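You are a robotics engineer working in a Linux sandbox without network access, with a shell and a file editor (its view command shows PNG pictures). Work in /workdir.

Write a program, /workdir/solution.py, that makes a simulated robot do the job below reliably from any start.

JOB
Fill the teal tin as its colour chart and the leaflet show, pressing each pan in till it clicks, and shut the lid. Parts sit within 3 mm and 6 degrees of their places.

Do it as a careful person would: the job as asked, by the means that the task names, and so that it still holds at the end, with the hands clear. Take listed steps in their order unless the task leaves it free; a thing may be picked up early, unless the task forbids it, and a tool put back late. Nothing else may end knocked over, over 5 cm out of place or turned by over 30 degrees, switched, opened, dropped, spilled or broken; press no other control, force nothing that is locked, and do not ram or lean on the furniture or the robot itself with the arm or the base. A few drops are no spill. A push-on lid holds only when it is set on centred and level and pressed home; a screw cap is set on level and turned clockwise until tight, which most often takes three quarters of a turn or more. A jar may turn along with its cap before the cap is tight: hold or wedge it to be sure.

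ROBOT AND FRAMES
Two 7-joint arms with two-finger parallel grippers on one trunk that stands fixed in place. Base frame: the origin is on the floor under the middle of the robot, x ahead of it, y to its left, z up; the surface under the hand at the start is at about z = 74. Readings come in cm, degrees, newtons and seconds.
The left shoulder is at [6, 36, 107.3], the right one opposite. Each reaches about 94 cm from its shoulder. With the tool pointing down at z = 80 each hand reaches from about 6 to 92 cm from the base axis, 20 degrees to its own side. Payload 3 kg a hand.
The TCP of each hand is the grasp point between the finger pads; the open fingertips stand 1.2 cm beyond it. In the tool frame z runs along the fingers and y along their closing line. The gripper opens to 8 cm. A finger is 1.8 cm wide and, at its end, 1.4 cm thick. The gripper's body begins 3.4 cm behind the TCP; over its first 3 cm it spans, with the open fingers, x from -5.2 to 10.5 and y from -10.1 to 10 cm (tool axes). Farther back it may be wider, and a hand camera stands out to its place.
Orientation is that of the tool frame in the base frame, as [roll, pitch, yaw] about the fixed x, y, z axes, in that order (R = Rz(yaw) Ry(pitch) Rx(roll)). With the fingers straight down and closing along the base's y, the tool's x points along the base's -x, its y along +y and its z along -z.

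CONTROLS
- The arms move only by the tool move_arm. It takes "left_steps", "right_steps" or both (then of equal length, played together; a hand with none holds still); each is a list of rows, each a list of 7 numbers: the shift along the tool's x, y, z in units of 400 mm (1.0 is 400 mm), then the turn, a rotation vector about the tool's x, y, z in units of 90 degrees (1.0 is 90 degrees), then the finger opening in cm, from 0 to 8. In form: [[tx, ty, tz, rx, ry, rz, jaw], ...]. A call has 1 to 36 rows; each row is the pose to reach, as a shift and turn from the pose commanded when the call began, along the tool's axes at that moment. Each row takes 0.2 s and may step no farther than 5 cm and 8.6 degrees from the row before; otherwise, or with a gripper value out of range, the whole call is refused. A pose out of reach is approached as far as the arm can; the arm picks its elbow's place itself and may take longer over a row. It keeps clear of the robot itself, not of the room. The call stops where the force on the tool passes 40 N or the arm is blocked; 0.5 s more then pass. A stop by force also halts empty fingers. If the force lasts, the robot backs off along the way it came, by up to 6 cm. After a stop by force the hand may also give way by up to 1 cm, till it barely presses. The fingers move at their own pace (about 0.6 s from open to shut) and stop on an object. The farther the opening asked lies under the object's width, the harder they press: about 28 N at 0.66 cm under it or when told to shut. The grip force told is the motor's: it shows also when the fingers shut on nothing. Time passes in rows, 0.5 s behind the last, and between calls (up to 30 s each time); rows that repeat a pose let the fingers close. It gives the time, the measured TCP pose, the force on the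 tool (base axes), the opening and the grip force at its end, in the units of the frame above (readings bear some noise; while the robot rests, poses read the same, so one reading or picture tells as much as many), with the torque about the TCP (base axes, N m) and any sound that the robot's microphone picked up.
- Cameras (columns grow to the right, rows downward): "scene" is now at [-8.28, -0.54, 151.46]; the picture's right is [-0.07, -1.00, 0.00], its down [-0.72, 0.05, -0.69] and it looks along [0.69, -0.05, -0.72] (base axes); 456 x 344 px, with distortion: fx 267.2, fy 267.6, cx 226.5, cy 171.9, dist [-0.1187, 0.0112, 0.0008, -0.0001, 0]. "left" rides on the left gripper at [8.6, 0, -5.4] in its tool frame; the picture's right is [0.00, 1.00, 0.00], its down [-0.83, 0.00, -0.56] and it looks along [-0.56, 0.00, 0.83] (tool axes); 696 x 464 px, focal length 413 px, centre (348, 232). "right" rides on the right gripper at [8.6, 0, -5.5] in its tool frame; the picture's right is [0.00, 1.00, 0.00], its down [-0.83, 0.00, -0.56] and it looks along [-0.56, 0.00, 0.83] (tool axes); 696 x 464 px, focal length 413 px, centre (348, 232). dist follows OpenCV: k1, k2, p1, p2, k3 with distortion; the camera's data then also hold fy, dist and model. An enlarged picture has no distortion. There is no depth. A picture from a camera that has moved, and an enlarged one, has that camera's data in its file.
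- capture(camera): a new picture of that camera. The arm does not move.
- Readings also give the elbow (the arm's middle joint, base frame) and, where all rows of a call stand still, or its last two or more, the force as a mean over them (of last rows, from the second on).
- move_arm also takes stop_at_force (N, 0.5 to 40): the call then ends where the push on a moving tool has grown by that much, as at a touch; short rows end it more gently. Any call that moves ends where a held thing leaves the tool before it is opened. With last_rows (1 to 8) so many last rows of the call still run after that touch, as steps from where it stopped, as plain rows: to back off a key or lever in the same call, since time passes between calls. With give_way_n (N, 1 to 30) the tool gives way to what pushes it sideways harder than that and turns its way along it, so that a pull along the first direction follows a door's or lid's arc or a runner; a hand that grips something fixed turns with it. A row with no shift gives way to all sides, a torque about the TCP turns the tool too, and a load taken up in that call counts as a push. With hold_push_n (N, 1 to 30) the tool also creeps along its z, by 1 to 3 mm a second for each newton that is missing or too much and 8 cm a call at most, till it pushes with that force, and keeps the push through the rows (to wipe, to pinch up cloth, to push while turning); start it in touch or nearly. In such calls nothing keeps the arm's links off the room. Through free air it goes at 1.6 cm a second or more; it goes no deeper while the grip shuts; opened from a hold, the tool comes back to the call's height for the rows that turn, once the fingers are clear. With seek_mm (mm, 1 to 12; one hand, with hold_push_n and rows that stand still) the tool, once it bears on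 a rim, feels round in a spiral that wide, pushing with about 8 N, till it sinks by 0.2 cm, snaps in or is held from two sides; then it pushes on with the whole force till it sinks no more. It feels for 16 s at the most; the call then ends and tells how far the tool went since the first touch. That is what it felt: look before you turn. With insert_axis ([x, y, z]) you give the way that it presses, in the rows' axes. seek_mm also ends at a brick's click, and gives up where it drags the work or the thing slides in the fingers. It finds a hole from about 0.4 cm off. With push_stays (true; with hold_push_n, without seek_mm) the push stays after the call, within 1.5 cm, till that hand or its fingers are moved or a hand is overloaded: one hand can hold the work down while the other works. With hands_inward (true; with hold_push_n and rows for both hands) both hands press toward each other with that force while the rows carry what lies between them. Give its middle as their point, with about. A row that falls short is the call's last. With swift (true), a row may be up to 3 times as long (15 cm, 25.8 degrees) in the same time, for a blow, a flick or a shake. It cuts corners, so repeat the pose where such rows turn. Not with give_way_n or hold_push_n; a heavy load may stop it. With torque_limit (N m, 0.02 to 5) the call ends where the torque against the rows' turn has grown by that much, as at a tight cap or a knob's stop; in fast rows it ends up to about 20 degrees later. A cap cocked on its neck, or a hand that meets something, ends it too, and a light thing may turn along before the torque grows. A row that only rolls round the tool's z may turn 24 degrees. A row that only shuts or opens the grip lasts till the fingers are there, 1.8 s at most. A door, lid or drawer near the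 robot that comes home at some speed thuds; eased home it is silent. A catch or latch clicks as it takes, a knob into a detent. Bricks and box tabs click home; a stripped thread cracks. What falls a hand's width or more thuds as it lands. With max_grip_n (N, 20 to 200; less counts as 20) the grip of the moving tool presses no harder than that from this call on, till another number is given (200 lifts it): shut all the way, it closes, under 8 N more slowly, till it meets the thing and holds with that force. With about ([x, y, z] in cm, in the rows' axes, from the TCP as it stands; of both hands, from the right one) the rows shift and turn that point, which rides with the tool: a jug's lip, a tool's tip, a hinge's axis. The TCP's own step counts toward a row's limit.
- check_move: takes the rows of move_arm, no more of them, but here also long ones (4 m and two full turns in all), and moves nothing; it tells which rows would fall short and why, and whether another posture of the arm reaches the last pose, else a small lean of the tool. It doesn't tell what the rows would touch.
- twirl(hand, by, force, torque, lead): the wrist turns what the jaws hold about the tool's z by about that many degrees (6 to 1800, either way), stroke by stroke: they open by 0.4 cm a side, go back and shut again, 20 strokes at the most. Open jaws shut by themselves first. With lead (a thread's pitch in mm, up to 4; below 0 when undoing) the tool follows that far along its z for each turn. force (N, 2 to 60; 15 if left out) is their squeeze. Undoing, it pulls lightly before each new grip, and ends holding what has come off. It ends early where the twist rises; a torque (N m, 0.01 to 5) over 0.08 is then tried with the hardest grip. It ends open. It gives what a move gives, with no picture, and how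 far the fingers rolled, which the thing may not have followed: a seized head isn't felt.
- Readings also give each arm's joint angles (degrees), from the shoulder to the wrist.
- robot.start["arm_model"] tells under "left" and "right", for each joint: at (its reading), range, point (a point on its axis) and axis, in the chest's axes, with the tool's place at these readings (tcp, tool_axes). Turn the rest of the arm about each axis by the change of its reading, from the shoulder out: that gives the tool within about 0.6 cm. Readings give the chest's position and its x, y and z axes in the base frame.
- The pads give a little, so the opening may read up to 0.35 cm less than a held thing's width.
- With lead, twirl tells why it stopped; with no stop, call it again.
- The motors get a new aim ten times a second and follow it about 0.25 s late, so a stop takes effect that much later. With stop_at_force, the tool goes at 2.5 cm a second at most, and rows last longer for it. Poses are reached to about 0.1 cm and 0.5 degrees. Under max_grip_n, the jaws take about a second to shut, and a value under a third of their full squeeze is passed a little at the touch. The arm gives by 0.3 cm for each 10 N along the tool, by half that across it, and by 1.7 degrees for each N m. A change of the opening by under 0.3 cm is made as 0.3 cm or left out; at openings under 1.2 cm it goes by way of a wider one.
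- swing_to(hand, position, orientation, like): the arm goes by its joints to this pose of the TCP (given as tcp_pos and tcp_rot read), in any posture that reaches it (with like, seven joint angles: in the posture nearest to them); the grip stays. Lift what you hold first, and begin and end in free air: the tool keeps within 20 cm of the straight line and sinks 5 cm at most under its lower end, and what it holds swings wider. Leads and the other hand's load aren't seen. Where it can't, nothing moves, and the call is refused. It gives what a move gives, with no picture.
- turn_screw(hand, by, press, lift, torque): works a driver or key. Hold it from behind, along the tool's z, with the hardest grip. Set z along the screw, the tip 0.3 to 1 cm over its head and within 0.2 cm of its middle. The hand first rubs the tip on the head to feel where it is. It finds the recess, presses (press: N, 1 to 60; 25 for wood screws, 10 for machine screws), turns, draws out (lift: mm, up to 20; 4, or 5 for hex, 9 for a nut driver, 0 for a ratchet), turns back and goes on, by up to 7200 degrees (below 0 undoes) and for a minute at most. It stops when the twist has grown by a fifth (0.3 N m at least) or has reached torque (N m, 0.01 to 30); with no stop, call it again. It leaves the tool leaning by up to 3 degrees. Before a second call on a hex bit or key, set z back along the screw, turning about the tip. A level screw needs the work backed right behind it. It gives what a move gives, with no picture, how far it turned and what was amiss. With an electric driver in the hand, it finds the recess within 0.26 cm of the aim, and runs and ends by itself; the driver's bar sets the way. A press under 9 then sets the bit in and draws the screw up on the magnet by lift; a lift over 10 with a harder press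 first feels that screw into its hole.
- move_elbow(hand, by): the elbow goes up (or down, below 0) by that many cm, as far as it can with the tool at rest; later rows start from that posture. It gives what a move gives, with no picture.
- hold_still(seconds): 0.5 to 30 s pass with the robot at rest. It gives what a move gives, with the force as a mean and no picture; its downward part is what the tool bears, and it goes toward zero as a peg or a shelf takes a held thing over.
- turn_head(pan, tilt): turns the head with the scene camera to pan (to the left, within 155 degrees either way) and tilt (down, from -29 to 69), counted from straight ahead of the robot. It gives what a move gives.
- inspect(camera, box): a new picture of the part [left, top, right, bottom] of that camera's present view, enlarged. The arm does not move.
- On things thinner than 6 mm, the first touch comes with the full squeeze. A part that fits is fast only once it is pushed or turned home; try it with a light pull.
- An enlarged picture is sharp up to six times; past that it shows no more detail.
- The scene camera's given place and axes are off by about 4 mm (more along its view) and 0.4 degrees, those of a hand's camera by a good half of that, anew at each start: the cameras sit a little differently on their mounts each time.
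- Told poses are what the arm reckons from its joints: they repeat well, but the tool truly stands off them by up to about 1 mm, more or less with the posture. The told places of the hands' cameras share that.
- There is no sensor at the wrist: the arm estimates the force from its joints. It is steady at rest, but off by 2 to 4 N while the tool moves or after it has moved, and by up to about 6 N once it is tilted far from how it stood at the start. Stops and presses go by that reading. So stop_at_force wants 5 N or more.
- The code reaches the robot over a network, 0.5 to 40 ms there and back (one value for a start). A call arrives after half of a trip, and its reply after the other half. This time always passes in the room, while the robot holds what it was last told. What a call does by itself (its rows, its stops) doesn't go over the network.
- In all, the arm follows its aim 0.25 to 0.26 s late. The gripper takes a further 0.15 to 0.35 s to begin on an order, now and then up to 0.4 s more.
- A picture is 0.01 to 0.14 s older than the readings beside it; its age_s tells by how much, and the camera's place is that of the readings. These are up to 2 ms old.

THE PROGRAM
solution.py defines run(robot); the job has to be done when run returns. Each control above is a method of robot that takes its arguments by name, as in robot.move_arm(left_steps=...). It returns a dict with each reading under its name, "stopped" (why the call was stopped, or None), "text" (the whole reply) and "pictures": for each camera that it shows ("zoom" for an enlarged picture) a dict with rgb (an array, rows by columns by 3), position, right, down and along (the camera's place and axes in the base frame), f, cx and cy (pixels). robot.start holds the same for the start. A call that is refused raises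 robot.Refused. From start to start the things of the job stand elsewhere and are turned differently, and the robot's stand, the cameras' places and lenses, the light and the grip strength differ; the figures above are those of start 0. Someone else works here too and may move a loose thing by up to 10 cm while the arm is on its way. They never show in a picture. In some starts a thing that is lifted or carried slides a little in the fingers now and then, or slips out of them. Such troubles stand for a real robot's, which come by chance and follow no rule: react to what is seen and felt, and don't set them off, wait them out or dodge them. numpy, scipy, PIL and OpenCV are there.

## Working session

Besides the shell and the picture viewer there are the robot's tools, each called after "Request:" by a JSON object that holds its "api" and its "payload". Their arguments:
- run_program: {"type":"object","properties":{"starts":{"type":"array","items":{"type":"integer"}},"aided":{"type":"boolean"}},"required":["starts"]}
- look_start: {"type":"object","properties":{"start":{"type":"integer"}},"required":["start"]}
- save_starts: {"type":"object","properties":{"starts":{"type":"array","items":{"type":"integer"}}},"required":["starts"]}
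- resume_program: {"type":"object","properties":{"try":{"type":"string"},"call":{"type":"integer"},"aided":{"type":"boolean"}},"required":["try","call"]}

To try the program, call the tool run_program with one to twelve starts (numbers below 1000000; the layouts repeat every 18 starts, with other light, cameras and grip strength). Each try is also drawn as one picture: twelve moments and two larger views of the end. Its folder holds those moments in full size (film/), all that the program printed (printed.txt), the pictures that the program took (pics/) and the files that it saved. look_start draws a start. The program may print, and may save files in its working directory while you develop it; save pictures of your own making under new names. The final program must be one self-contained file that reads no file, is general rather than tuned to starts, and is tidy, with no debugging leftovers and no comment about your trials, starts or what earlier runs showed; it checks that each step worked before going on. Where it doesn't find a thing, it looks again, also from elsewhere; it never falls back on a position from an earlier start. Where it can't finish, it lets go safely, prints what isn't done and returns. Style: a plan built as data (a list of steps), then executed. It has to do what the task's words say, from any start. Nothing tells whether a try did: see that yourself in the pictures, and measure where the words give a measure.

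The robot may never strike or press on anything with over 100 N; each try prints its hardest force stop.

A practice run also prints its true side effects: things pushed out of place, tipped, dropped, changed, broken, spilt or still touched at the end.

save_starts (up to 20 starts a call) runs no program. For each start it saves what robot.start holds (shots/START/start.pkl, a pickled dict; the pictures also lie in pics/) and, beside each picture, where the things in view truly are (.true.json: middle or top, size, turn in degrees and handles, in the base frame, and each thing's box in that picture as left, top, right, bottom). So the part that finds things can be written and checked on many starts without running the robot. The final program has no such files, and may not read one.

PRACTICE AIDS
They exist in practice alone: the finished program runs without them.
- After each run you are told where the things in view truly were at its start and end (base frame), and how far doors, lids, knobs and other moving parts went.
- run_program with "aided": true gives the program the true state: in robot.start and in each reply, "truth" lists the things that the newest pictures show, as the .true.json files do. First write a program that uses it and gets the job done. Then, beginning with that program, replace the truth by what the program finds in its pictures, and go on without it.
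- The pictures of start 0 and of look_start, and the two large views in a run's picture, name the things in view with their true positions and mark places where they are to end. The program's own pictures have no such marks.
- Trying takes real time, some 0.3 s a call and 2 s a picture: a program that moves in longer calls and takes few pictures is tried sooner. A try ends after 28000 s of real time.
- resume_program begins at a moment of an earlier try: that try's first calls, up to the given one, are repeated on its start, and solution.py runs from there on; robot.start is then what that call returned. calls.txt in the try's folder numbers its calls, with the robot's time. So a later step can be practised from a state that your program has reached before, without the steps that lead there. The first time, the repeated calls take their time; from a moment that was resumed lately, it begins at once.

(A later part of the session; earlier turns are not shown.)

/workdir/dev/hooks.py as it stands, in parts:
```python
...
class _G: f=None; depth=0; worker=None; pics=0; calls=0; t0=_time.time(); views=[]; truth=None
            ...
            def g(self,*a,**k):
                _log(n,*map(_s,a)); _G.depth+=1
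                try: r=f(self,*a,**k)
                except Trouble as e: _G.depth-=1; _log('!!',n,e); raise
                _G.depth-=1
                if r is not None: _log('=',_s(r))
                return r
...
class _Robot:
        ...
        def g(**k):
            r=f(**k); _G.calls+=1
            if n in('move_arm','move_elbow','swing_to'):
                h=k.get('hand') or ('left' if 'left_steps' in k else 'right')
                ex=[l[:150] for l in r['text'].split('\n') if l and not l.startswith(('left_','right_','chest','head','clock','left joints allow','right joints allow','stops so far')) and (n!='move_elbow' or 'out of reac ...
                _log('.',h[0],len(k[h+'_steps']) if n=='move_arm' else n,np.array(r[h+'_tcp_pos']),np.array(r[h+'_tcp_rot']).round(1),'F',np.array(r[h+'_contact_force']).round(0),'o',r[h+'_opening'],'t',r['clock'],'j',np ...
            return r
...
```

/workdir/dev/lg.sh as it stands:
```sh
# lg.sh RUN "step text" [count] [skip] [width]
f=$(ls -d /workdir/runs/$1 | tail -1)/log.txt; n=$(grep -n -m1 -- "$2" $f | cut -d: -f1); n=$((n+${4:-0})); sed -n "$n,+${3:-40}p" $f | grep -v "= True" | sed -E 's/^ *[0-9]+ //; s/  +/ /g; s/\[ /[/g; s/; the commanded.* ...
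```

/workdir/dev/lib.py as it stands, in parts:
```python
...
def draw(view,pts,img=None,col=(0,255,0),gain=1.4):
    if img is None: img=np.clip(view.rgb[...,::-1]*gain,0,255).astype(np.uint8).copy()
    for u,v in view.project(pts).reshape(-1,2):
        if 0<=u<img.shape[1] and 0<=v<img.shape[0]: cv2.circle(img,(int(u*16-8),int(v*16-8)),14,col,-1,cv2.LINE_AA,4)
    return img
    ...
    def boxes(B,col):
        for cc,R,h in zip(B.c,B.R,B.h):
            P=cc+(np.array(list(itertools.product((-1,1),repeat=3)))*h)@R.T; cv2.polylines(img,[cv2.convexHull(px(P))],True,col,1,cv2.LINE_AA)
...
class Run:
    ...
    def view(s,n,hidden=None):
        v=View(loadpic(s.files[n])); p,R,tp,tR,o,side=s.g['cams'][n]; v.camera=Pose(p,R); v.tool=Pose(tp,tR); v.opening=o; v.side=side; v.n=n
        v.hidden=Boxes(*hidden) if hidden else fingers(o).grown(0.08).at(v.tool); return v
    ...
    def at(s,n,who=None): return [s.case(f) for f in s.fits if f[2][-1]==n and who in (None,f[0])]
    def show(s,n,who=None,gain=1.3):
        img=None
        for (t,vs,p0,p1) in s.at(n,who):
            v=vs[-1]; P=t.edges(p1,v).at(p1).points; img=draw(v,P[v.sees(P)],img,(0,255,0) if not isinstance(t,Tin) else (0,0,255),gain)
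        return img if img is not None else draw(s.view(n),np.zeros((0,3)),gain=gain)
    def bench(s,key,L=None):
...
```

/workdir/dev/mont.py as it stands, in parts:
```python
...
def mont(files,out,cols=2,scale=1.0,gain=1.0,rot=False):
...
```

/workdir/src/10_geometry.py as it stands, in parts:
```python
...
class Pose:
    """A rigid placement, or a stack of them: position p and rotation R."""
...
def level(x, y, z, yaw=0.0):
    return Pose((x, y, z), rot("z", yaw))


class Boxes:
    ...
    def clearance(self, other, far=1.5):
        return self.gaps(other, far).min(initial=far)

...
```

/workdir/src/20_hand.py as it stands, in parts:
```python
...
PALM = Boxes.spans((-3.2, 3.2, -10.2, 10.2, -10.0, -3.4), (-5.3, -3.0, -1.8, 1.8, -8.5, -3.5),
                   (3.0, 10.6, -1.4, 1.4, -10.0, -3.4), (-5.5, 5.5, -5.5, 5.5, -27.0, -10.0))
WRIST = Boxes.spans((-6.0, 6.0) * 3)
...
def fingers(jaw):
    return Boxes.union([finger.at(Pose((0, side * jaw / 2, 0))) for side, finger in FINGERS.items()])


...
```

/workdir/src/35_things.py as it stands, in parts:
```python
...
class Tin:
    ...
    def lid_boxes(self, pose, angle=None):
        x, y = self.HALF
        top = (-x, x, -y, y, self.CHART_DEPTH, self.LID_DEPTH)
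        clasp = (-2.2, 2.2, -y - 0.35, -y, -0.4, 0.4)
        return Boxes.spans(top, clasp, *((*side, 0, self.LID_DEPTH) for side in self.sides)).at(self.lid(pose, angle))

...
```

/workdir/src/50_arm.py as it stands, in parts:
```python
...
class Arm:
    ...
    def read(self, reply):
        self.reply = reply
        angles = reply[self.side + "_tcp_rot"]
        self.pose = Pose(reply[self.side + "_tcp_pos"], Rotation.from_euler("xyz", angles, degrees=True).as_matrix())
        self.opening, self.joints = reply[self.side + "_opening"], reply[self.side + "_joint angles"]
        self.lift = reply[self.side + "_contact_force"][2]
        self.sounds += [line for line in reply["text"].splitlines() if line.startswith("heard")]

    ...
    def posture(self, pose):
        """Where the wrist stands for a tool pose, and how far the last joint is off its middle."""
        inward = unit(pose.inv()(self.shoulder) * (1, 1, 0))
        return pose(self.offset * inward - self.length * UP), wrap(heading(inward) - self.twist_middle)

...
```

Request:
{"api": "run_program", "payload": {"starts": [110,111,113,114,120,121,123,128]}}

```text
start 110: the program ran to its end; ended at 1044 s after 739 calls; force stops 0; side effects: none; picture: runs/041_start110/film.png
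truly, at the start (base frame, cm): teal tin middle [78.9, -17.7, 74.8], turned 163.0 degrees; white eraser middle [76.0, -51.2, 75.2], turned 37.0 degrees; travel brush middle [85.6, -40.5, 76.2], turned -90.0 degrees; large green pan middle [68.3, 16.1, 75.4], turned -86.0 degrees; large red pan middle [66.1, 9.9, 75.4], turned 174.0 degrees; large grey pan middle [84.2, -1.2, 75.2], turned 95.0 degrees; large blue pan middle [78.9, 18.9, 75.4], turned 16.0 degrees; large yellow pan middle [73.8, 19.3, 75.4], turned -163.0 degrees; large brown pan middle [76.3, 2.9, 75.4], turned -86.0 degrees; large pink pan middle [84.4, 19.9, 75.3], turned -118.0 degrees; large black pan middle [83.1, 8.0, 75.4], turned 152.0 degrees; large teal pan middle [80.3, 13.9, 75.4], turned -99.0 degrees; large purple pan middle [70.1, -45.9, 75.4], turned -127.0 degrees; large beige pan middle [81.1, -36.2, 75.4], turned 75.0 degrees; large orange pan middle [67.7, -51.4, 75.2], turned -145.0 degrees; round gold pan middle [70.6, -40.3, 75.4], turned -67.0 degrees
truly, at the end (base frame, cm): teal tin middle [72.4, -17.0, 74.8], turned 156.0 degrees; white eraser middle [66.0, -10.4, 75.1], turned 156.0 degrees; travel brush middle [72.4, -17.1, 75.5], turned 157.0 degrees; large green pan middle [79.8, -16.4, 75.1], turned -24.0 degrees; large red pan middle [74.5, -21.8, 75.1], turned -23.0 degrees; large grey pan middle [72.3, -13.2, 75.1], turned 157.0 degrees; large blue pan middle [67.1, -18.5, 75.1], turned 157.0 degrees; large yellow pan middle [79.4, -23.9, 75.1], turned -24.0 degrees; large brown pan middle [74.8, -14.3, 75.1], turned -24.0 degrees; large pink pan middle [72.0, -20.7, 75.1], turned -24.0 degrees; large black pan middle [69.9, -12.1, 75.1], turned 156.0 degrees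; large teal pan middle [82.2, -17.5, 75.1], turned 157.0 degrees; large purple pan middle [69.5, -19.6, 75.1], turned 157.0 degrees; large beige pan middle [77.3, -15.3, 75.1], turned 157.0 degrees; large orange pan middle [77.0, -22.8, 75.1], turned 157.0 degrees; round gold pan middle [63.2, -16.9, 75.1], turned 123.0 degrees
The tin is filled and shut.
calls 739 real 545 s

start 111: the program ran to its end; ended at 847 s after 621 calls; force stops 0; side effects: none; picture: runs/041_start111/film.png
truly, at the start (base frame, cm): teal tin middle [64.2, -17.1, 74.8], turned 96.0 degrees; white eraser middle [58.8, -44.8, 75.4], turned 88.0 degrees; travel brush middle [70.6, -40.5, 76.2], turned -90.0 degrees; large green pan middle [53.0, 16.5, 75.4], turned 38.0 degrees; large red pan middle [62.3, -1.4, 75.2], turned -96.0 degrees; large grey pan middle [51.9, -2.2, 75.1], turned 37.0 degrees; large blue pan middle [63.2, 16.1, 75.4], turned -82.0 degrees; large yellow pan middle [55.0, 10.3, 75.4], turned 138.0 degrees; large brown pan middle [69.9, 3.1, 75.4], turned -137.0 degrees; large pink pan middle [72.6, 21.7, 75.1], turned -94.0 degrees; large black pan middle [71.3, 9.6, 75.4], turned -87.0 degrees; large teal pan middle [69.6, -1.9, 75.1], turned -71.0 degrees; large purple pan middle [52.0, -32.9, 75.4], turned -172.0 degrees; large beige pan middle [66.8, -45.1, 75.4], turned 37.0 degrees; large orange pan middle [54.8, -51.8, 74.8], turned -86.0 degrees; round gold pan middle [59.8, -33.4, 75.4], turned 14.0 degrees
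truly, at the end (base frame, cm): teal tin middle [63.5, -17.1, 74.8], turned 97.0 degrees; white eraser middle [65.9, -8.2, 75.1], turned -83.0 degrees; travel brush middle [63.4, -17.1, 75.5], turned 97.0 degrees; large green pan middle [67.7, -23.1, 75.1], turned 97.0 degrees; large red pan middle [60.4, -21.2, 75.1], turned -83.0 degrees; large grey pan middle [66.8, -15.1, 75.1], turned 97.0 degrees; large blue pan middle [59.5, -13.2, 75.1], turned 96.0 degrees; large yellow pan middle [61.0, -26.6, 75.1], turned -84.0 degrees; large brown pan middle [67.1, -17.8, 75.1], turned -85.0 degrees; large pink pan middle [60.1, -18.6, 75.1], turned -83.0 degrees; large black pan middle [66.5, -12.4, 75.1], turned 97.0 degrees; large teal pan middle [68.0, -25.8, 75.1], turned 96.0 degrees; large purple pan middle [59.8, -15.9, 75.1], turned -84.0 degrees; large beige pan middle [67.4, -20.4, 75.1], turned 97.0 degrees; large orange pan middle [60.7, -23.9, 75.1], turned 97.0 degrees; round gold pan middle [59.0, -9.0, 75.1], turned -154.0 degrees
The tin is filled and shut.
calls 621 real 421 s

start 113: the program ran to its end; ended at 922 s after 665 calls; force stops 0; side effects: none; picture: runs/041_start113/film.png
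truly, at the start (base frame, cm): teal tin middle [66.2, -11.7, 74.8], turned 4.0 degrees; white eraser middle [64.2, -38.0, 75.4], turned -55.0 degrees; travel brush middle [75.6, -35.5, 76.2], turned -90.0 degrees; large green pan middle [66.3, 8.7, 75.4], turned -77.0 degrees; large red pan middle [69.4, 15.7, 75.4], turned 89.0 degrees; large grey pan middle [58.1, 9.5, 75.4], turned 27.0 degrees; large blue pan middle [66.7, 23.3, 75.4], turned -168.0 degrees; large yellow pan middle [64.8, 4.7, 75.4], turned 99.0 degrees; large brown pan middle [75.9, 5.2, 75.4], turned -132.0 degrees; large pink pan middle [57.8, 24.4, 75.4], turned -126.0 degrees; large black pan middle [60.6, 14.9, 75.4], turned 134.0 degrees; large teal pan middle [71.3, 4.2, 75.3], turned -8.0 degrees; large purple pan middle [61.8, -28.2, 75.4], turned -45.0 degrees; large beige pan middle [57.8, -35.5, 75.4], turned -86.0 degrees; large orange pan middle [65.5, -47.4, 74.8], turned -87.0 degrees; round gold pan middle [70.7, -30.7, 75.4], turned -96.0 degrees
truly, at the end (base frame, cm): teal tin middle [66.6, -15.4, 74.8], turned 5.0 degrees; white eraser middle [75.4, -18.2, 75.1], turned 4.0 degrees; travel brush middle [66.7, -15.4, 75.5], turned 4.0 degrees; large green pan middle [60.4, -19.4, 75.1], turned 5.0 degrees; large red pan middle [62.6, -12.2, 75.1], turned 4.0 degrees; large grey pan middle [68.5, -18.8, 75.1], turned -176.0 degrees; large blue pan middle [70.7, -11.6, 75.1], turned -175.0 degrees; large yellow pan middle [57.2, -12.6, 75.1], turned -176.0 degrees; large brown pan middle [65.8, -19.0, 75.1], turned 5.0 degrees; large pink pan middle [65.3, -12.0, 75.1], turned 5.0 degrees; large black pan middle [71.2, -18.6, 75.1], turned -175.0 degrees; large teal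 pan middle [57.7, -19.6, 75.1], turned 4.0 degrees; large purple pan middle [68.0, -11.8, 75.1], turned 5.0 degrees; large beige pan middle [63.1, -19.2, 75.1], turned 5.0 degrees; large orange pan middle [59.9, -12.4, 75.1], turned 4.0 degrees; round gold pan middle [74.8, -11.2, 75.1], turned -106.0 degrees
The tin is filled and shut.
calls 665 real 493 s

start 114: the program ran to its end; ended at 820 s after 625 calls; force stops 1, the hardest at 40 N; side effects: none; picture: runs/041_start114/film.png
truly, at the start (base frame, cm): teal tin middle [75.6, -15.6, 74.8], turned -99.0 degrees; white eraser middle [68.1, -51.2, 75.2], turned -143.0 degrees; travel brush middle [80.6, -40.5, 76.2], turned -90.0 degrees; large green pan middle [71.1, 16.9, 75.4], turned -58.0 degrees; large red pan middle [63.1, 11.3, 75.4], turned 25.0 degrees; large grey pan middle [61.6, -1.2, 75.2], turned 34.0 degrees; large blue pan middle [71.8, 8.2, 75.4], turned 18.0 degrees; large yellow pan middle [64.1, 5.1, 75.4], turned 62.0 degrees; large brown pan middle [77.0, 16.9, 75.4], turned 63.0 degrees; large pink pan middle [76.7, 2.0, 75.4], turned 120.0 degrees; large black pan middle [81.8, 9.2, 75.4], turned 6.0 degrees; large teal pan middle [76.2, 11.5, 75.4], turned 14.0 degrees; large purple pan middle [66.1, -32.2, 75.4], turned 72.0 degrees; large beige pan middle [61.0, -37.1, 75.4], turned 80.0 degrees; large orange pan middle [61.7, -52.3, 74.8], turned 79.0 degrees; round gold pan middle [74.5, -39.3, 75.4], turned 2.0 degrees
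truly, at the end (base frame, cm): teal tin middle [73.3, -15.2, 74.8], turned -99.0 degrees; white eraser middle [68.6, -23.0, 75.1], turned -99.0 degrees; travel brush middle [73.3, -15.1, 75.5], turned -98.0 degrees; large green pan middle [70.8, -8.2, 75.1], turned -99.0 degrees; large red pan middle [77.4, -12.0, 75.1], turned -99.0 degrees; large grey pan middle [69.6, -16.2, 75.1], turned -99.0 degrees; large blue pan middle [76.1, -20.0, 75.1], turned -99.0 degrees; large yellow pan middle [78.2, -6.6, 75.1], turned -99.0 degrees; large brown pan middle [70.0, -13.6, 75.1], turned -99.0 degrees; large pink pan middle [76.9, -14.6, 75.1], turned 81.0 degrees; large black pan middle [69.2, -18.9, 75.1], turned -99.0 degrees; large teal pan middle [71.3, -5.6, 75.1], turned 81.0 degrees; large purple pan middle [76.5, -17.3, 75.1], turned 82.0 degrees; large beige pan middle [70.4, -10.9, 75.1], turned 81.0 degrees; large orange pan middle [77.8, -9.3, 75.1], turned 81.0 degrees; round gold pan middle [75.5, -24.1, 75.1], turned -94.0 degrees
The tin is filled and shut.
calls 625 real 417 s

start 120: the program ran to its end; ended at 778 s after 607 calls; force stops 0; side effects: none; picture: runs/041_start120/film.png
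truly, at the start (base frame, cm): teal tin middle [76.3, -15.9, 74.8], turned -88.0 degrees; white eraser middle [67.7, -49.9, 75.4], turned -71.0 degrees; travel brush middle [80.0, -39.8, 76.2], turned -88.0 degrees; large green pan middle [65.6, 16.2, 75.4], turned -139.0 degrees; large red pan middle [65.8, 7.8, 75.4], turned -179.0 degrees; large grey pan middle [63.3, 2.9, 75.4], turned -88.0 degrees; large blue pan middle [80.1, 9.4, 75.4], turned -92.0 degrees; large yellow pan middle [77.2, 16.5, 75.4], turned -96.0 degrees; large brown pan middle [74.3, 4.7, 75.4], turned -108.0 degrees; large pink pan middle [60.1, 17.3, 75.4], turned 78.0 degrees; large black pan middle [67.4, -0.3, 75.4], turned -1.0 degrees; large teal pan middle [81.7, 1.2, 75.4], turned -24.0 degrees; large purple pan middle [64.6, -28.3, 75.1], turned 95.0 degrees; large beige pan middle [66.3, -39.6, 75.4], turned 145.0 degrees; large orange pan middle [61.0, -51.6, 75.2], turned -148.0 degrees; round gold pan middle [71.8, -38.6, 75.4], turned 129.0 degrees
truly, at the end (base frame, cm): teal tin middle [71.9, -15.5, 74.8], turned -95.0 degrees; white eraser middle [67.6, -23.7, 75.1], turned -95.0 degrees; travel brush middle [71.9, -15.5, 75.5], turned -95.0 degrees; large green pan middle [68.9, -8.7, 75.1], turned -95.0 degrees; large red pan middle [75.7, -12.0, 75.1], turned 86.0 degrees; large grey pan middle [68.2, -16.8, 75.1], turned -95.0 degrees; large blue pan middle [75.0, -20.1, 75.1], turned 85.0 degrees; large yellow pan middle [76.1, -6.6, 75.1], turned 85.0 degrees; large brown pan middle [68.5, -14.1, 75.1], turned 85.0 degrees; large pink pan middle [75.4, -14.7, 75.1], turned -94.0 degrees; large black pan middle [68.0, -19.5, 75.1], turned -95.0 degrees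; large teal pan middle [69.2, -6.0, 75.1], turned 85.0 degrees; large purple pan middle [75.2, -17.4, 75.1], turned 85.0 degrees; large beige pan middle [68.7, -11.4, 75.1], turned 86.0 degrees; large orange pan middle [75.9, -9.3, 75.1], turned -96.0 degrees; round gold pan middle [74.6, -24.3, 75.1], turned 127.0 degrees
bring the tin within reach: the tin was not where it had been
The tin is filled and shut.
calls 607 real 403 s

start 121: the program ran to its end; ended at 738 s after 576 calls; force stops 0; side effects: none; picture: runs/041_start121/film.png
truly, at the start (base frame, cm): teal tin middle [75.0, -1.9, 74.8], turned -92.0 degrees; white eraser middle [69.4, -33.6, 75.4], turned 14.0 degrees; travel brush middle [80.6, -25.5, 76.2], turned -90.0 degrees; large green pan middle [61.8, 32.1, 75.4], turned -123.0 degrees; large red pan middle [75.6, 14.6, 75.4], turned -179.0 degrees; large grey pan middle [60.9, 18.7, 75.4], turned -166.0 degrees; large blue pan middle [71.4, 30.9, 75.4], turned -84.0 degrees; large yellow pan middle [75.5, 25.8, 75.4], turned -19.0 degrees; large brown pan middle [67.4, 14.7, 75.4], turned -115.0 degrees; large pink pan middle [80.1, 31.9, 75.4], turned 1.0 degrees; large black pan middle [80.4, 22.3, 75.4], turned -46.0 degrees; large teal pan middle [61.2, 13.2, 75.1], turned -75.0 degrees; large purple pan middle [68.6, -24.5, 75.4], turned -144.0 degrees; large beige pan middle [76.5, -25.2, 75.4], turned -132.0 degrees; large orange pan middle [64.1, -33.6, 75.4], turned -93.0 degrees; round gold pan middle [63.1, -27.6, 75.4], turned -74.0 degrees
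truly, at the end (base frame, cm): teal tin middle [69.9, -1.6, 74.8], turned -98.0 degrees; white eraser middle [65.2, -9.5, 75.1], turned -99.0 degrees; travel brush middle [69.9, -1.6, 75.5], turned -98.0 degrees; large green pan middle [67.4, 5.3, 75.1], turned -99.0 degrees; large red pan middle [73.9, 1.6, 75.1], turned -99.0 degrees; large grey pan middle [66.2, -2.7, 75.1], turned -98.0 degrees; large blue pan middle [72.7, -6.4, 75.1], turned -98.0 degrees; large yellow pan middle [74.7, 7.0, 75.1], turned 82.0 degrees; large brown pan middle [66.6, 0.0, 75.1], turned -98.0 degrees; large pink pan middle [73.5, -1.0, 75.1], turned 83.0 degrees; large black pan middle [65.8, -5.4, 75.1], turned 81.0 degrees; large teal pan middle [67.8, 8.0, 75.1], turned 82.0 degrees; large purple pan middle [73.1, -3.7, 75.1], turned 83.0 degrees; large beige pan middle [67.0, 2.6, 75.1], turned 82.0 degrees; large orange pan middle [74.3, 4.3, 75.1], turned 81.0 degrees; round gold pan middle [72.1, -10.5, 75.1], turned -139.0 degrees
The tin is filled and shut.
calls 576 real 381 s

start 123: the program ran to its end; ended at 990 s after 681 calls; force stops 0; side effects: none; picture: runs/041_start123/film.png
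truly, at the start (base frame, cm): teal tin middle [82.6, -15.7, 74.8], turned 76.0 degrees; white eraser middle [74.9, -45.4, 75.4], turned -151.0 degrees; travel brush middle [85.6, -40.5, 76.2], turned -90.0 degrees; large green pan middle [70.1, 17.2, 75.4], turned -32.0 degrees; large red pan middle [70.2, 10.0, 75.4], turned 18.0 degrees; large grey pan middle [70.0, 2.8, 75.4], turned 10.0 degrees; large blue pan middle [75.4, 11.4, 75.4], turned -63.0 degrees; large yellow pan middle [81.3, 15.3, 75.4], turned -98.0 degrees; large brown pan middle [74.8, 3.4, 75.4], turned 118.0 degrees; large pink pan middle [86.6, 16.3, 75.4], turned -9.0 degrees; large black pan middle [84.3, 9.5, 75.4], turned -88.0 degrees; large teal pan middle [84.3, 2.9, 75.4], turned -83.0 degrees; large purple pan middle [68.7, -34.9, 75.4], turned 14.0 degrees; large beige pan middle [79.2, -37.0, 75.4], turned -145.0 degrees; large orange pan middle [62.9, -45.8, 75.1], turned 51.0 degrees; round gold pan middle [75.0, -31.9, 75.4], turned 17.0 degrees
truly, at the end (base frame, cm): teal tin middle [76.2, -15.5, 74.8], turned 97.0 degrees; white eraser middle [78.5, -6.6, 75.1], turned -82.0 degrees; travel brush middle [76.2, -15.5, 75.5], turned 97.0 degrees; large green pan middle [80.5, -21.5, 75.1], turned 97.0 degrees; large red pan middle [73.2, -19.7, 75.1], turned 97.0 degrees; large grey pan middle [79.4, -13.5, 75.1], turned 98.0 degrees; large blue pan middle [72.1, -11.7, 75.1], turned -83.0 degrees; large yellow pan middle [73.9, -25.1, 75.1], turned -83.0 degrees; large brown pan middle [79.8, -16.2, 75.1], turned 98.0 degrees; large pink pan middle [72.8, -17.1, 75.1], turned 97.0 degrees; large black pan middle [79.1, -10.8, 75.1], turned -82.0 degrees; large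 teal pan middle [80.8, -24.2, 75.1], turned -83.0 degrees; large purple pan middle [72.5, -14.4, 75.1], turned 97.0 degrees; large beige pan middle [80.1, -18.8, 75.1], turned -82.0 degrees; large orange pan middle [73.5, -22.4, 75.1], turned -83.0 degrees; round gold pan middle [71.6, -7.5, 75.1], turned -172.0 degrees
The tin is filled and shut.
calls 681 real 499 s

start 128: the program ran to its end; ended at 1124 s after 798 calls; force stops 0; side effects: none; picture: runs/041_start128/film.png
truly, at the start (base frame, cm): teal tin middle [78.9, -17.7, 74.8], turned 163.0 degrees; white eraser middle [76.0, -51.2, 75.2], turned 37.0 degrees; travel brush middle [85.6, -40.5, 76.2], turned -90.0 degrees; large green pan middle [68.3, 16.1, 75.4], turned -86.0 degrees; large red pan middle [66.1, 9.9, 75.4], turned 174.0 degrees; large grey pan middle [84.2, -1.2, 75.2], turned 95.0 degrees; large blue pan middle [78.9, 18.9, 75.4], turned 16.0 degrees; large yellow pan middle [73.8, 19.3, 75.4], turned -163.0 degrees; large brown pan middle [76.3, 2.9, 75.4], turned -86.0 degrees; large pink pan middle [84.4, 19.9, 75.3], turned -118.0 degrees; large black pan middle [83.1, 8.0, 75.4], turned 152.0 degrees; large teal pan middle [80.3, 13.9, 75.4], turned -99.0 degrees; large purple pan middle [70.1, -45.9, 75.4], turned -127.0 degrees; large beige pan middle [81.1, -36.2, 75.4], turned 75.0 degrees; large orange pan middle [67.7, -51.4, 75.2], turned -145.0 degrees; round gold pan middle [70.6, -40.3, 75.4], turned -67.0 degrees
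truly, at the end (base frame, cm): teal tin middle [72.2, -17.1, 74.8], turned -177.0 degrees; white eraser middle [63.4, -14.1, 75.1], turned -177.0 degrees; travel brush middle [72.2, -17.1, 75.5], turned -177.0 degrees; large green pan middle [78.5, -13.3, 75.1], turned 3.0 degrees; large red pan middle [76.1, -20.4, 75.1], turned 3.0 degrees; large grey pan middle [70.4, -13.7, 75.1], turned 2.0 degrees; large blue pan middle [68.0, -20.9, 75.1], turned -177.0 degrees; large yellow pan middle [81.5, -20.1, 75.1], turned 3.0 degrees; large brown pan middle [73.1, -13.6, 75.1], turned 3.0 degrees; large pink pan middle [73.4, -20.6, 75.1], turned -177.0 degrees; large black pan middle [67.7, -13.9, 75.1], turned 2.0 degrees; large teal pan middle [81.2, -13.1, 75.1], turned -176.0 degrees; large purple pan middle [70.7, -20.7, 75.1], turned -178.0 degrees; large beige pan middle [75.8, -13.4, 75.1], turned -177.0 degrees; large orange pan middle [78.8, -20.3, 75.1], turned -177.0 degrees; round gold pan middle [63.9, -21.1, 75.1], turned 116.0 degrees
set in the front row, pan 3: the fingers have met something
set in the front row, pan 3: the fingers have met something
The tin is filled and shut.
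calls 798 real 593 s
```

```bash
cd /workdir; F='s/^ *[0-9]+ //; s/  +/ /g; s/\[ /[/g; s/Fit\(\(/(/; s/ t [0-9.]+ j \[[^]]*\] e \[[^]]*\]//'; n=$(grep -n -m1 "stopped" runs/041_start114/log.txt | cut -d: -f1); sed -n "$((n-10)),$((n+8))p" runs/041_start114/log.txt | sed -E "$F" | cut -c1-260; echo; sh dev/lg.sh 041_start128 'STEP set in the front row, pan 3' 75 0 200; grep -c . /tmp/full.txt; grep '!!' /tmp/full.txt
```

```text
c574 . r 6 [80.55 -40.25 76.59] [179.8 0.1 -90.2] F [-1. 2. 1.] o 2.29
c575 . r 3 [80.55 -40.25 76.59] [179.8 0.2 -90.2] F [-1. 2. 1.] o 0.84
c576 . r 5 [80.57 -40.24 79.06] [179.8 0.1 -90.2] F [-1. 0. -2.] o 0.84
c577 weigh_up p577 ([80.56 -40.16 78.31] y-0.0 t87.3) s0.58 n89) d [-0.01 0.09 0.24] 2.8
c577 weigh_up p577 ([80.58 -40.42 78.59] y-0.4 t87.8) s0.93 n88) d [0.02 -0.17 0.52] 2.1
c577 put_down brush
c578 . r 17 [55.7 -7.47 77.77] [-179.8 2.4 -150. ] F [-0. 2. 0.] o 0.84
c579 weigh_up p579 ([55.57 -7.57 77.26] y-60.3 t89.7) s1.00 n88) d [-0. -0.01 -0.03] 0.5
c580 . r 11 [55.71 -7.44 75.27] [-179.9 2.4 -150.5] F [-2. 1. 5.] o 0.84
c580 RELEASE brush [-5.02 -18.7 -0.01] yaw 37.8 tilt 89.6 held [0.19 -0.02 0.5 ]
c581 . r 3 [55.78 -7.46 75.27] [-180. 2.4 -150.6] F [-1. 0. 1.] o 1.45 stopped in row 1 (right hand): the force on the tool passed its limit at 40 N (the readings are from after the stop); the commanded pose is now the me
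c582 . r 3 [55.78 -7.47 75.25] [-180. 2.4 -150.6] F [-1. 0. 1.] o 1.94
c583 . r 5 [55.78 -7.43 78.77] [-180. 2.4 -150.6] F [-1. 2. 1.] o 1.94
c583 find_again right brush([55.57 -7.54 74.45] y-60.8 t90.0)
c583 check right brush([55.57 -7.54 74.45] y-60.8 t90.0)
c584 check p584 ([55.71 -7.48 74.5 ] y-60.5 t90.0) s0.86 n176) d [0.13 0.06 0.05] 0.3
c584 = True
c584 take brush([55.71 -7.48 74.5 ] y-60.5 t90.0) G(right ([0. 0.9 0. ] y90.0 t90.0) 2.3)
c585 . r 4 [55.69 -7.48 78.87] [-179.9 0.3 -150.6] F [-1. 2. 0.] o 2.26

c426 #### STEP set in the front row, pan 3
c426 fill front row, pan 3
c426 examine pan([81.08 -36.06 75.4 ] y74.6 t0.0)[0.93 0.77 0.46]
c427 . r 13 [81.45 -38.96 88.38] [179.9 -29.1 99.7] F [-1. 3. 1.] o 8.0
c429 . r 17 [79.11 -40.6 88.35] [167.7 7.4 -158.7] F [-1. 3. -1.] o 8.0
c430 . r 9 [78.1 -41.09 87.27] [179.8 9.7 -120.3] F [-1. 2. 1.] o 8.0
c431 . r move_elbow [78.09 -41.09 87.28] [179.8 9.6 -120.3] F [-1. 2. 1.] o 8.0
c432 examine p432 ([81.14 -36.11 75.36] y74.7 t0.0) s0.81 n368) d [0.06 -0.05 -0.05] 0.1
c432 = False
c432 bring_tin_near pan([81.14 -36.11 75.36] y74.7 t0.0)[0.93 0.77 0.46]
c433 . r 17 [61.94 -35.99 107.3 ] [179.9 0.2 -179.8] F [-0. 1. 1.] o 8.0
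c434 . r swing_to [38.02 -40.05 107.29] [-179.8 0.2 179.9] F [0. 0. 0.] o 8.0
c435 . l 17 [60.46 -20.11 81.68] [-179.7 0.3 93.7] F [0. 0. 1.] o 1.3
c436 . l move_elbow [60.46 -20.16 81.72] [-179.8 0.4 93.8] F [-1. 1. -0.] o 1.3
c437 . l 3 [60.7 -20.01 79.7 ] [-179.9 -0.2 93.8] F [0. 1. -0.] o 1.3
c438 watch_tin p438 ([72.06 -19.22 74.83] y-175.9 t0.5) s0.97 n502) d [0.02 -0.01 -0.02] 0.5
c439 . l 2 [60.59 -19.96 77.03] [179.8 -0.2 94.3] F [2. -0. -0.] o 1.3
c440 . l 6 [60.7 -20.08 76.04] [179.8 -0.1 94.3] F [1. -2. -1.] o 1.3
c441 . l 3 [60.72 -20.07 76.07] [179.7 -0.1 94.2] F [0. -0. 1.] o 0.26
c442 . l 5 [60.62 -18.07 76.1 ] [-179.7 -0.1 93.8] F [-1. -1. 1.] o 0.26
c443 . l 3 [60.61 -18.09 76.1 ] [-179.7 -0.1 94.3] F [-1. -1. 0.] o 1.24
c444 . l 6 [60.65 -18.02 79.62] [-179.7 -0.2 94.3] F [0. 1. -1.] o 1.26
c444 locate_tin
c445 . l 11 [64.67 -5.09 95.22] [179.8 10.1 120.6] F [-1. 2. -1.] o 8.0
c447 locate_tin p447 ([71.83 -17.32 74.79] y-176.4 t0.3) s0.92 n2514) d [0.01 0.07 0.09] 0.3
c447 take pan([81.14 -36.11 75.36] y74.7 t0.0)[0.93 0.77 0.46] G(right ([-0.43 -0.14 1.06] y-162.0 t23.0) 5.1)
c448 . l 10 [51.81 3.81 107.38] [180. -0.1 145.4] F [-1. -1. -2.] o 8.0
c449 . l swing_to [37.96 39.99 107.29] [-179.9 -0.1 179.9] F [0. -0. -1.] o 8.0
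c450 . r 17 [81.21 -37.85 107.15] [-180. 23.2 -87.1] F [-2. 2. 1.] o 5.1
c451 . r 9 [81.09 -37.93 79.62] [179.7 23.1 -87.5] F [-2. 1. 1.] o 5.1
c451 check right pan([81.14 -36.11 75.36] y74.7 t0.0)[0.93 0.77 0.46]
c452 check p452 ([81.14 -36.19 75.42] y74.4 t0.0) s0.99 n202) d [0. -0.08 0.06] 0.3
c453 . r 2 [81.23 -37.29 78.24] [-179.8 23. -87.8] F [-1. 1. 2.] o 5.1
c454 . r 7 [81.27 -37.2 78. ] [-179.7 22.9 -87.8] F [-2. 1. 2.] o 5.1 stopped in row 3 (right hand): the force on the tool changed by as much as was asked
c454 !! take the fingers have met something
c454 !! fill the fingers have met something
c454 recover
c455 . r 5 [81.26 -37.18 81.03] [-179.8 23. -87.8] F [-2. 1. -1.] o 5.1
c456 . r 17 [70.51 -36.54 107.25] [172.3 6.3 -139.9] F [-0. 2. 2.] o 5.1
c457 . r 8 [61.99 -35.99 107.4 ] [-179.9 -0.4 179.9] F [-0. 1. 2.] o 5.1
c458 . r swing_to [38.02 -40.02 107.36] [179.9 0. 179.9] F [-1. 1. 2.] o 5.1
c458 locate_tin
c459 . r 13 [67.33 -18.56 99.25] [-179.9 -14.3 -164. ] F [-1. 2. 1.] o 8.0
c461 locate_tin p461 ([71.72 -17.26 74.82] y-176.6 t0.2) s0.98 n2416) d [-0.01 0. 0.07] 0.2
c461 fill front row, pan 3
c461 find_all
c461 scan [81.14 -36.19 75.02] 0
c462 . r 8 [72.04 -39.5 98.02] [-179.8 -2. -160.3] F [0. 1. -0.] o 8.0
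c464 check right pan([81.17 -36.09 75.32] y74.6 t0.0)
c465 check p465 ([81.13 -36.11 75.37] y74.5 t0.0) s0.99 n202) d [-0.05 -0.02 0.05] 0.1
c468 take pan([81.13 -36.11 75.37] y74.5 t0.0)[0.93 0.77 0.46] G(right ([-0.43 -0.14 1.06] y-162.0 t23.0) 5.1)
c469 . r 17 [81.18 -37.84 90.65] [179.8 23. -87.3] F [-1. 2. 1.] o 5.1
c470 . r move_elbow [81.17 -37.82 90.67] [179.8 23. -87.3] F [-2. 2. 0.] o 5.1
c471 . r 4 [81.2 -37.89 79.6 ] [179.9 23. -87.8] F [-1. 1. 1.] o 5.1
c472 . r move_elbow [81.22 -37.95 79.65] [179.9 23. -87.8] F [-2. 2. 1.] o 5.1
c472 check right pan([81.13 -36.11 75.37] y74.5 t0.0)[0.93 0.77 0.46]
c473 check p473 ([81.18 -36.2 75.44] y74.4 t0.0) s0.98 n202) d [0.05 -0.09 0.07] 0.1
c474 . r 2 [81.25 -37.29 78.18] [180. 23. -87.3] F [-2. 2. 2.] o 5.1
c475 . r 7 [81.25 -37.15 77.76] [-179.6 22.9 -87.2] F [-1. 1. 1.] o 5.1 stopped in row 4 (right hand): the force on the tool changed by as much as was asked
c475 !! take the fingers have met something
c475 !! fill the fingers have met something
c475 recover
c476 . r 5 [81.21 -37.15 80.75] [-179.8 22.9 -87.2] F [-0. 2. 1.] o 5.1
c477 . r 17 [70.45 -36.61 107.28] [172. 6.3 -140.2] F [-0. 2. 2.] o 5.1
c478 . r 8 [62.08 -36.05 107.4 ] [180. -0.1 -179.9] F [-0. 2. 1.] o 5.1
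c479 . r swing_to [38.02 -39.98 107.31] [180. 0. -179.9] F [0. 0. 2.] o 5.1
c479 locate_tin
c480 . r 13 [67.31 -18.65 99.33] [179.8 -14.2 -164.1] F [-0. 2. 1.] o 8.0
c482 locate_tin p482 ([71.72 -17.27 74.81] y-176.6 t0.2) s0.98 n2417) d [-0.01 -0.01 0.05] 0.1
c482 fill front row, pan 3
c482 find_all
c482 scan [81.18 -36.2 75.01] 0
108
```

```bash
cd /workdir; sh dev/lg.sh 041_start128 'STEP set in the front row, pan 3' 26 76 200; python - <<'E'
exec(open('dev/lib.py').read())
r=Run('041_start128')
b=r.bench('set in the front row, pan 3')
b.tin.pose=level(71.72,-17.26,74.8,-176.6)
print('lid angle',b.tin.angle,[ (k,round(o['angle'],1)) for k,o in r.g['states'].items()][3:6])
arm=b.arms[1]
for pos,ang in (((81.27,-37.2,78.0),(-179.7,22.9,-87.8)),((81.25,-37.15,77.76),(-179.6,22.9,-87.2)),((81.27,-36.6,76.6),(-179.7,22.9,-87.8))):
    P=Pose(pos,Rotation.from_euler('xyz',ang,degrees=True).as_matrix())
    for n,B in (('fingers',fingers(5.1).at(P)),('palm',PALM.at(P)),('wrist',WRIST.at(Pose(arm.posture(P)[0],P.R)))):
        print(n,'lid %.2f'%B.clearance(b.tin.lid_boxes(b.tin.pose)),'rests %.2f'%B.clearance(b.rests) if len(b.rests) else 'norests',[ (p.kind.name,round(B.clearance(p.boxes()),2)) for p in b.parts if B.clearance(p.boxes())<1.4])
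print([(p.kind.name,p.pose.p) for p in b.parts], b.rests.c)
mont([r.show(n) for n in (452,473)]+[draw(r.view(n),np.zeros((0,3))) for n in (463,464)],'/tmp/m128.png',2,1.0)
E
grep -n "def clearance" -A14 src/10_geometry.py | head -50
```

```text
c483 . r 8 [72.06 -39.5 98.16] [-179.9 -2.3 -160.3] F [-1. 2. 1.] o 8.0
c485 check right pan([81.29 -36.02 75.3 ] y74.6 t0.0)
c486 check p486 ([81.24 -36.05 75.38] y74.5 t0.0) s0.99 n202) d [-0.05 -0.02 0.07] 0.0
c489 check right brush([85.82 -40.21 75.92] y-1.1 t90.0)
c490 check p490 ([85.8 -40.22 75.96] y-1.2 t90.0) s0.99 n186) d [-0.02 -0.02 0.04] 0.1
c490 take pan([81.24 -36.05 75.38] y74.5 t0.0)[0.93 0.77 0.46] G(right ([-0.66 0.27 1.54] y-175.8 t25.0) 4.9)
c491 . r 17 [77.89 -40.45 87.26] [-169.1 22.8 -100.9] F [-1. 1. 2.] o 4.9
c492 . r move_elbow [77.87 -40.43 87.29] [-169. 22.8 -100.9] F [-1. 1. 0.] o 4.9
c493 . r 3 [79.92 -37.8 80.07] [-169.2 22.4 -101.3] F [-2. 1. 2.] o 4.9
c494 . r move_elbow [79.91 -37.81 80.07] [-169.2 22.4 -101.3] F [-2. 1. 2.] o 4.9
c494 check right pan([81.24 -36.05 75.38] y74.5 t0.0)[0.93 0.77 0.46]
c495 check p495 ([81.3 -36.16 75.45] y74.5 t0.0) s0.95 n189) d [0.07 -0.11 0.07] 0.1
c496 . r 2 [80.38 -37.29 78.63] [-169.2 22.4 -101.3] F [-1. 2. 2.] o 4.9
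c497 . r 7 [80.92 -36.72 76.99] [-169.2 22.4 -101.3] F [-2. 2. 2.] o 4.9
c498 . r 3 [80.84 -36.72 77.01] [-169.2 22.4 -101.3] F [-1. 1. 2.] o 3.33
c499 . r 5 [80.91 -36.76 79.46] [-169.2 22.4 -101.3] F [-0. 1. 2.] o 3.33
c500 weigh_up p500 ([81.35 -36.15 77.88] y74.6 t8.5) s0.42 n143) d [-0. 0.04 -0.02] 1.5
c500 weigh_up p500 ([81.32 -36.07 77.89] y74.7 t0.4) s0.91 n140) d [-0.04 0.12 -0. ] 9.6
c500 put_down front row, pan 3
c501 . r 17 [60.55 -44.71 79.43] [-170.5 19.9 -137.1] F [-0. 2. 2.] o 3.33
c502 . r 7 [60.56 -44.83 78.98] [-169.6 22.7 -157.1] F [-1. 2. 3.] o 3.33
c503 . r move_elbow [60.58 -44.81 79. ] [-169.6 22.7 -157.1] F [-1. -0. 2.] o 3.29
c504 weigh_up p504 ([61.46 -44.74 77.4 ] y19.8 t2.4) s0.55 n137) d [0.07 0. -0.03] 2.1
c504 weigh_up p504 ([61.23 -44.83 77.41] y23.5 t4.5) s0.73 n141) d [-0.15 -0.09 -0.02] 6.0
lid angle 123 [('read the colour chart', 125.0), ('find the parts', 123), ('bring the tin within reach', 123)]
fingers lid 1.50 norests [('pan', np.float64(0.73)), ('brush', np.float64(1.35))]
palm lid 1.50 norests []
wrist lid 1.50 norests []
fingers lid 1.50 norests [('pan', np.float64(0.5)), ('brush', np.float64(1.13))]
palm lid 1.50 norests []
wrist lid 1.50 norests []
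fingers lid 1.50 norests [('pan', np.float64(0.42)), ('brush', np.float64(0.78))]
palm lid 1.50 norests []
wrist lid 1.50 norests []
[('pan', array([76.333,  2.939, 75.307])), ('pan', array([83.145,  8.055, 75.344])), ('round pan', array([ 70.548, -40.148,  75.461])), ('eraser', array([ 75.954, -51.11 ,  75.138])), ('pan', array([ 81.078, -36.062,  75.404])), ('brush', array([ 86.245, -40.457,  75.057])), ('pan', array([84.273, -1.17 , 75.027]))] []
158:    def clearance(self, other, far=1.5):
159-        return self.gaps(other, far).min(initial=far)
160-
161:    def clearances(self, poses, other, far=1.5):
162-        """The clearance with these boxes at each pose of a stack."""
163-        return self.at(poses).gaps(other, far).reshape(len(poses.p), len(self)).min(1, initial=far)
164-
165-    def cast(self, starts, ends):
166-        """For each line, the share of its length at which it first meets a box; infinite if it never does."""
167-        starts, ends = np.broadcast_arrays(np.reshape(starts, (-1, 3)), np.reshape(ends, (-1, 3)))
168-        start = np.einsum("pbi,bij->pbj", starts[:, None] - self.c, self.R)
169-        way = np.einsum("pi,bij->pbj", ends - starts, self.R)
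170-        way = np.where(abs(way) < 1e-9, 1e-9, way)
171-        a, b = (-self.h - start) / way, (self.h - start) / way
172-        enter, leave = np.minimum(a, b).max(2), np.maximum(a, b).min(2)
173-        return np.where((enter < leave) & (leave > 0), enter, np.inf).min(1, initial=np.inf)
174-
175-    def hide(self, eye, points):
```

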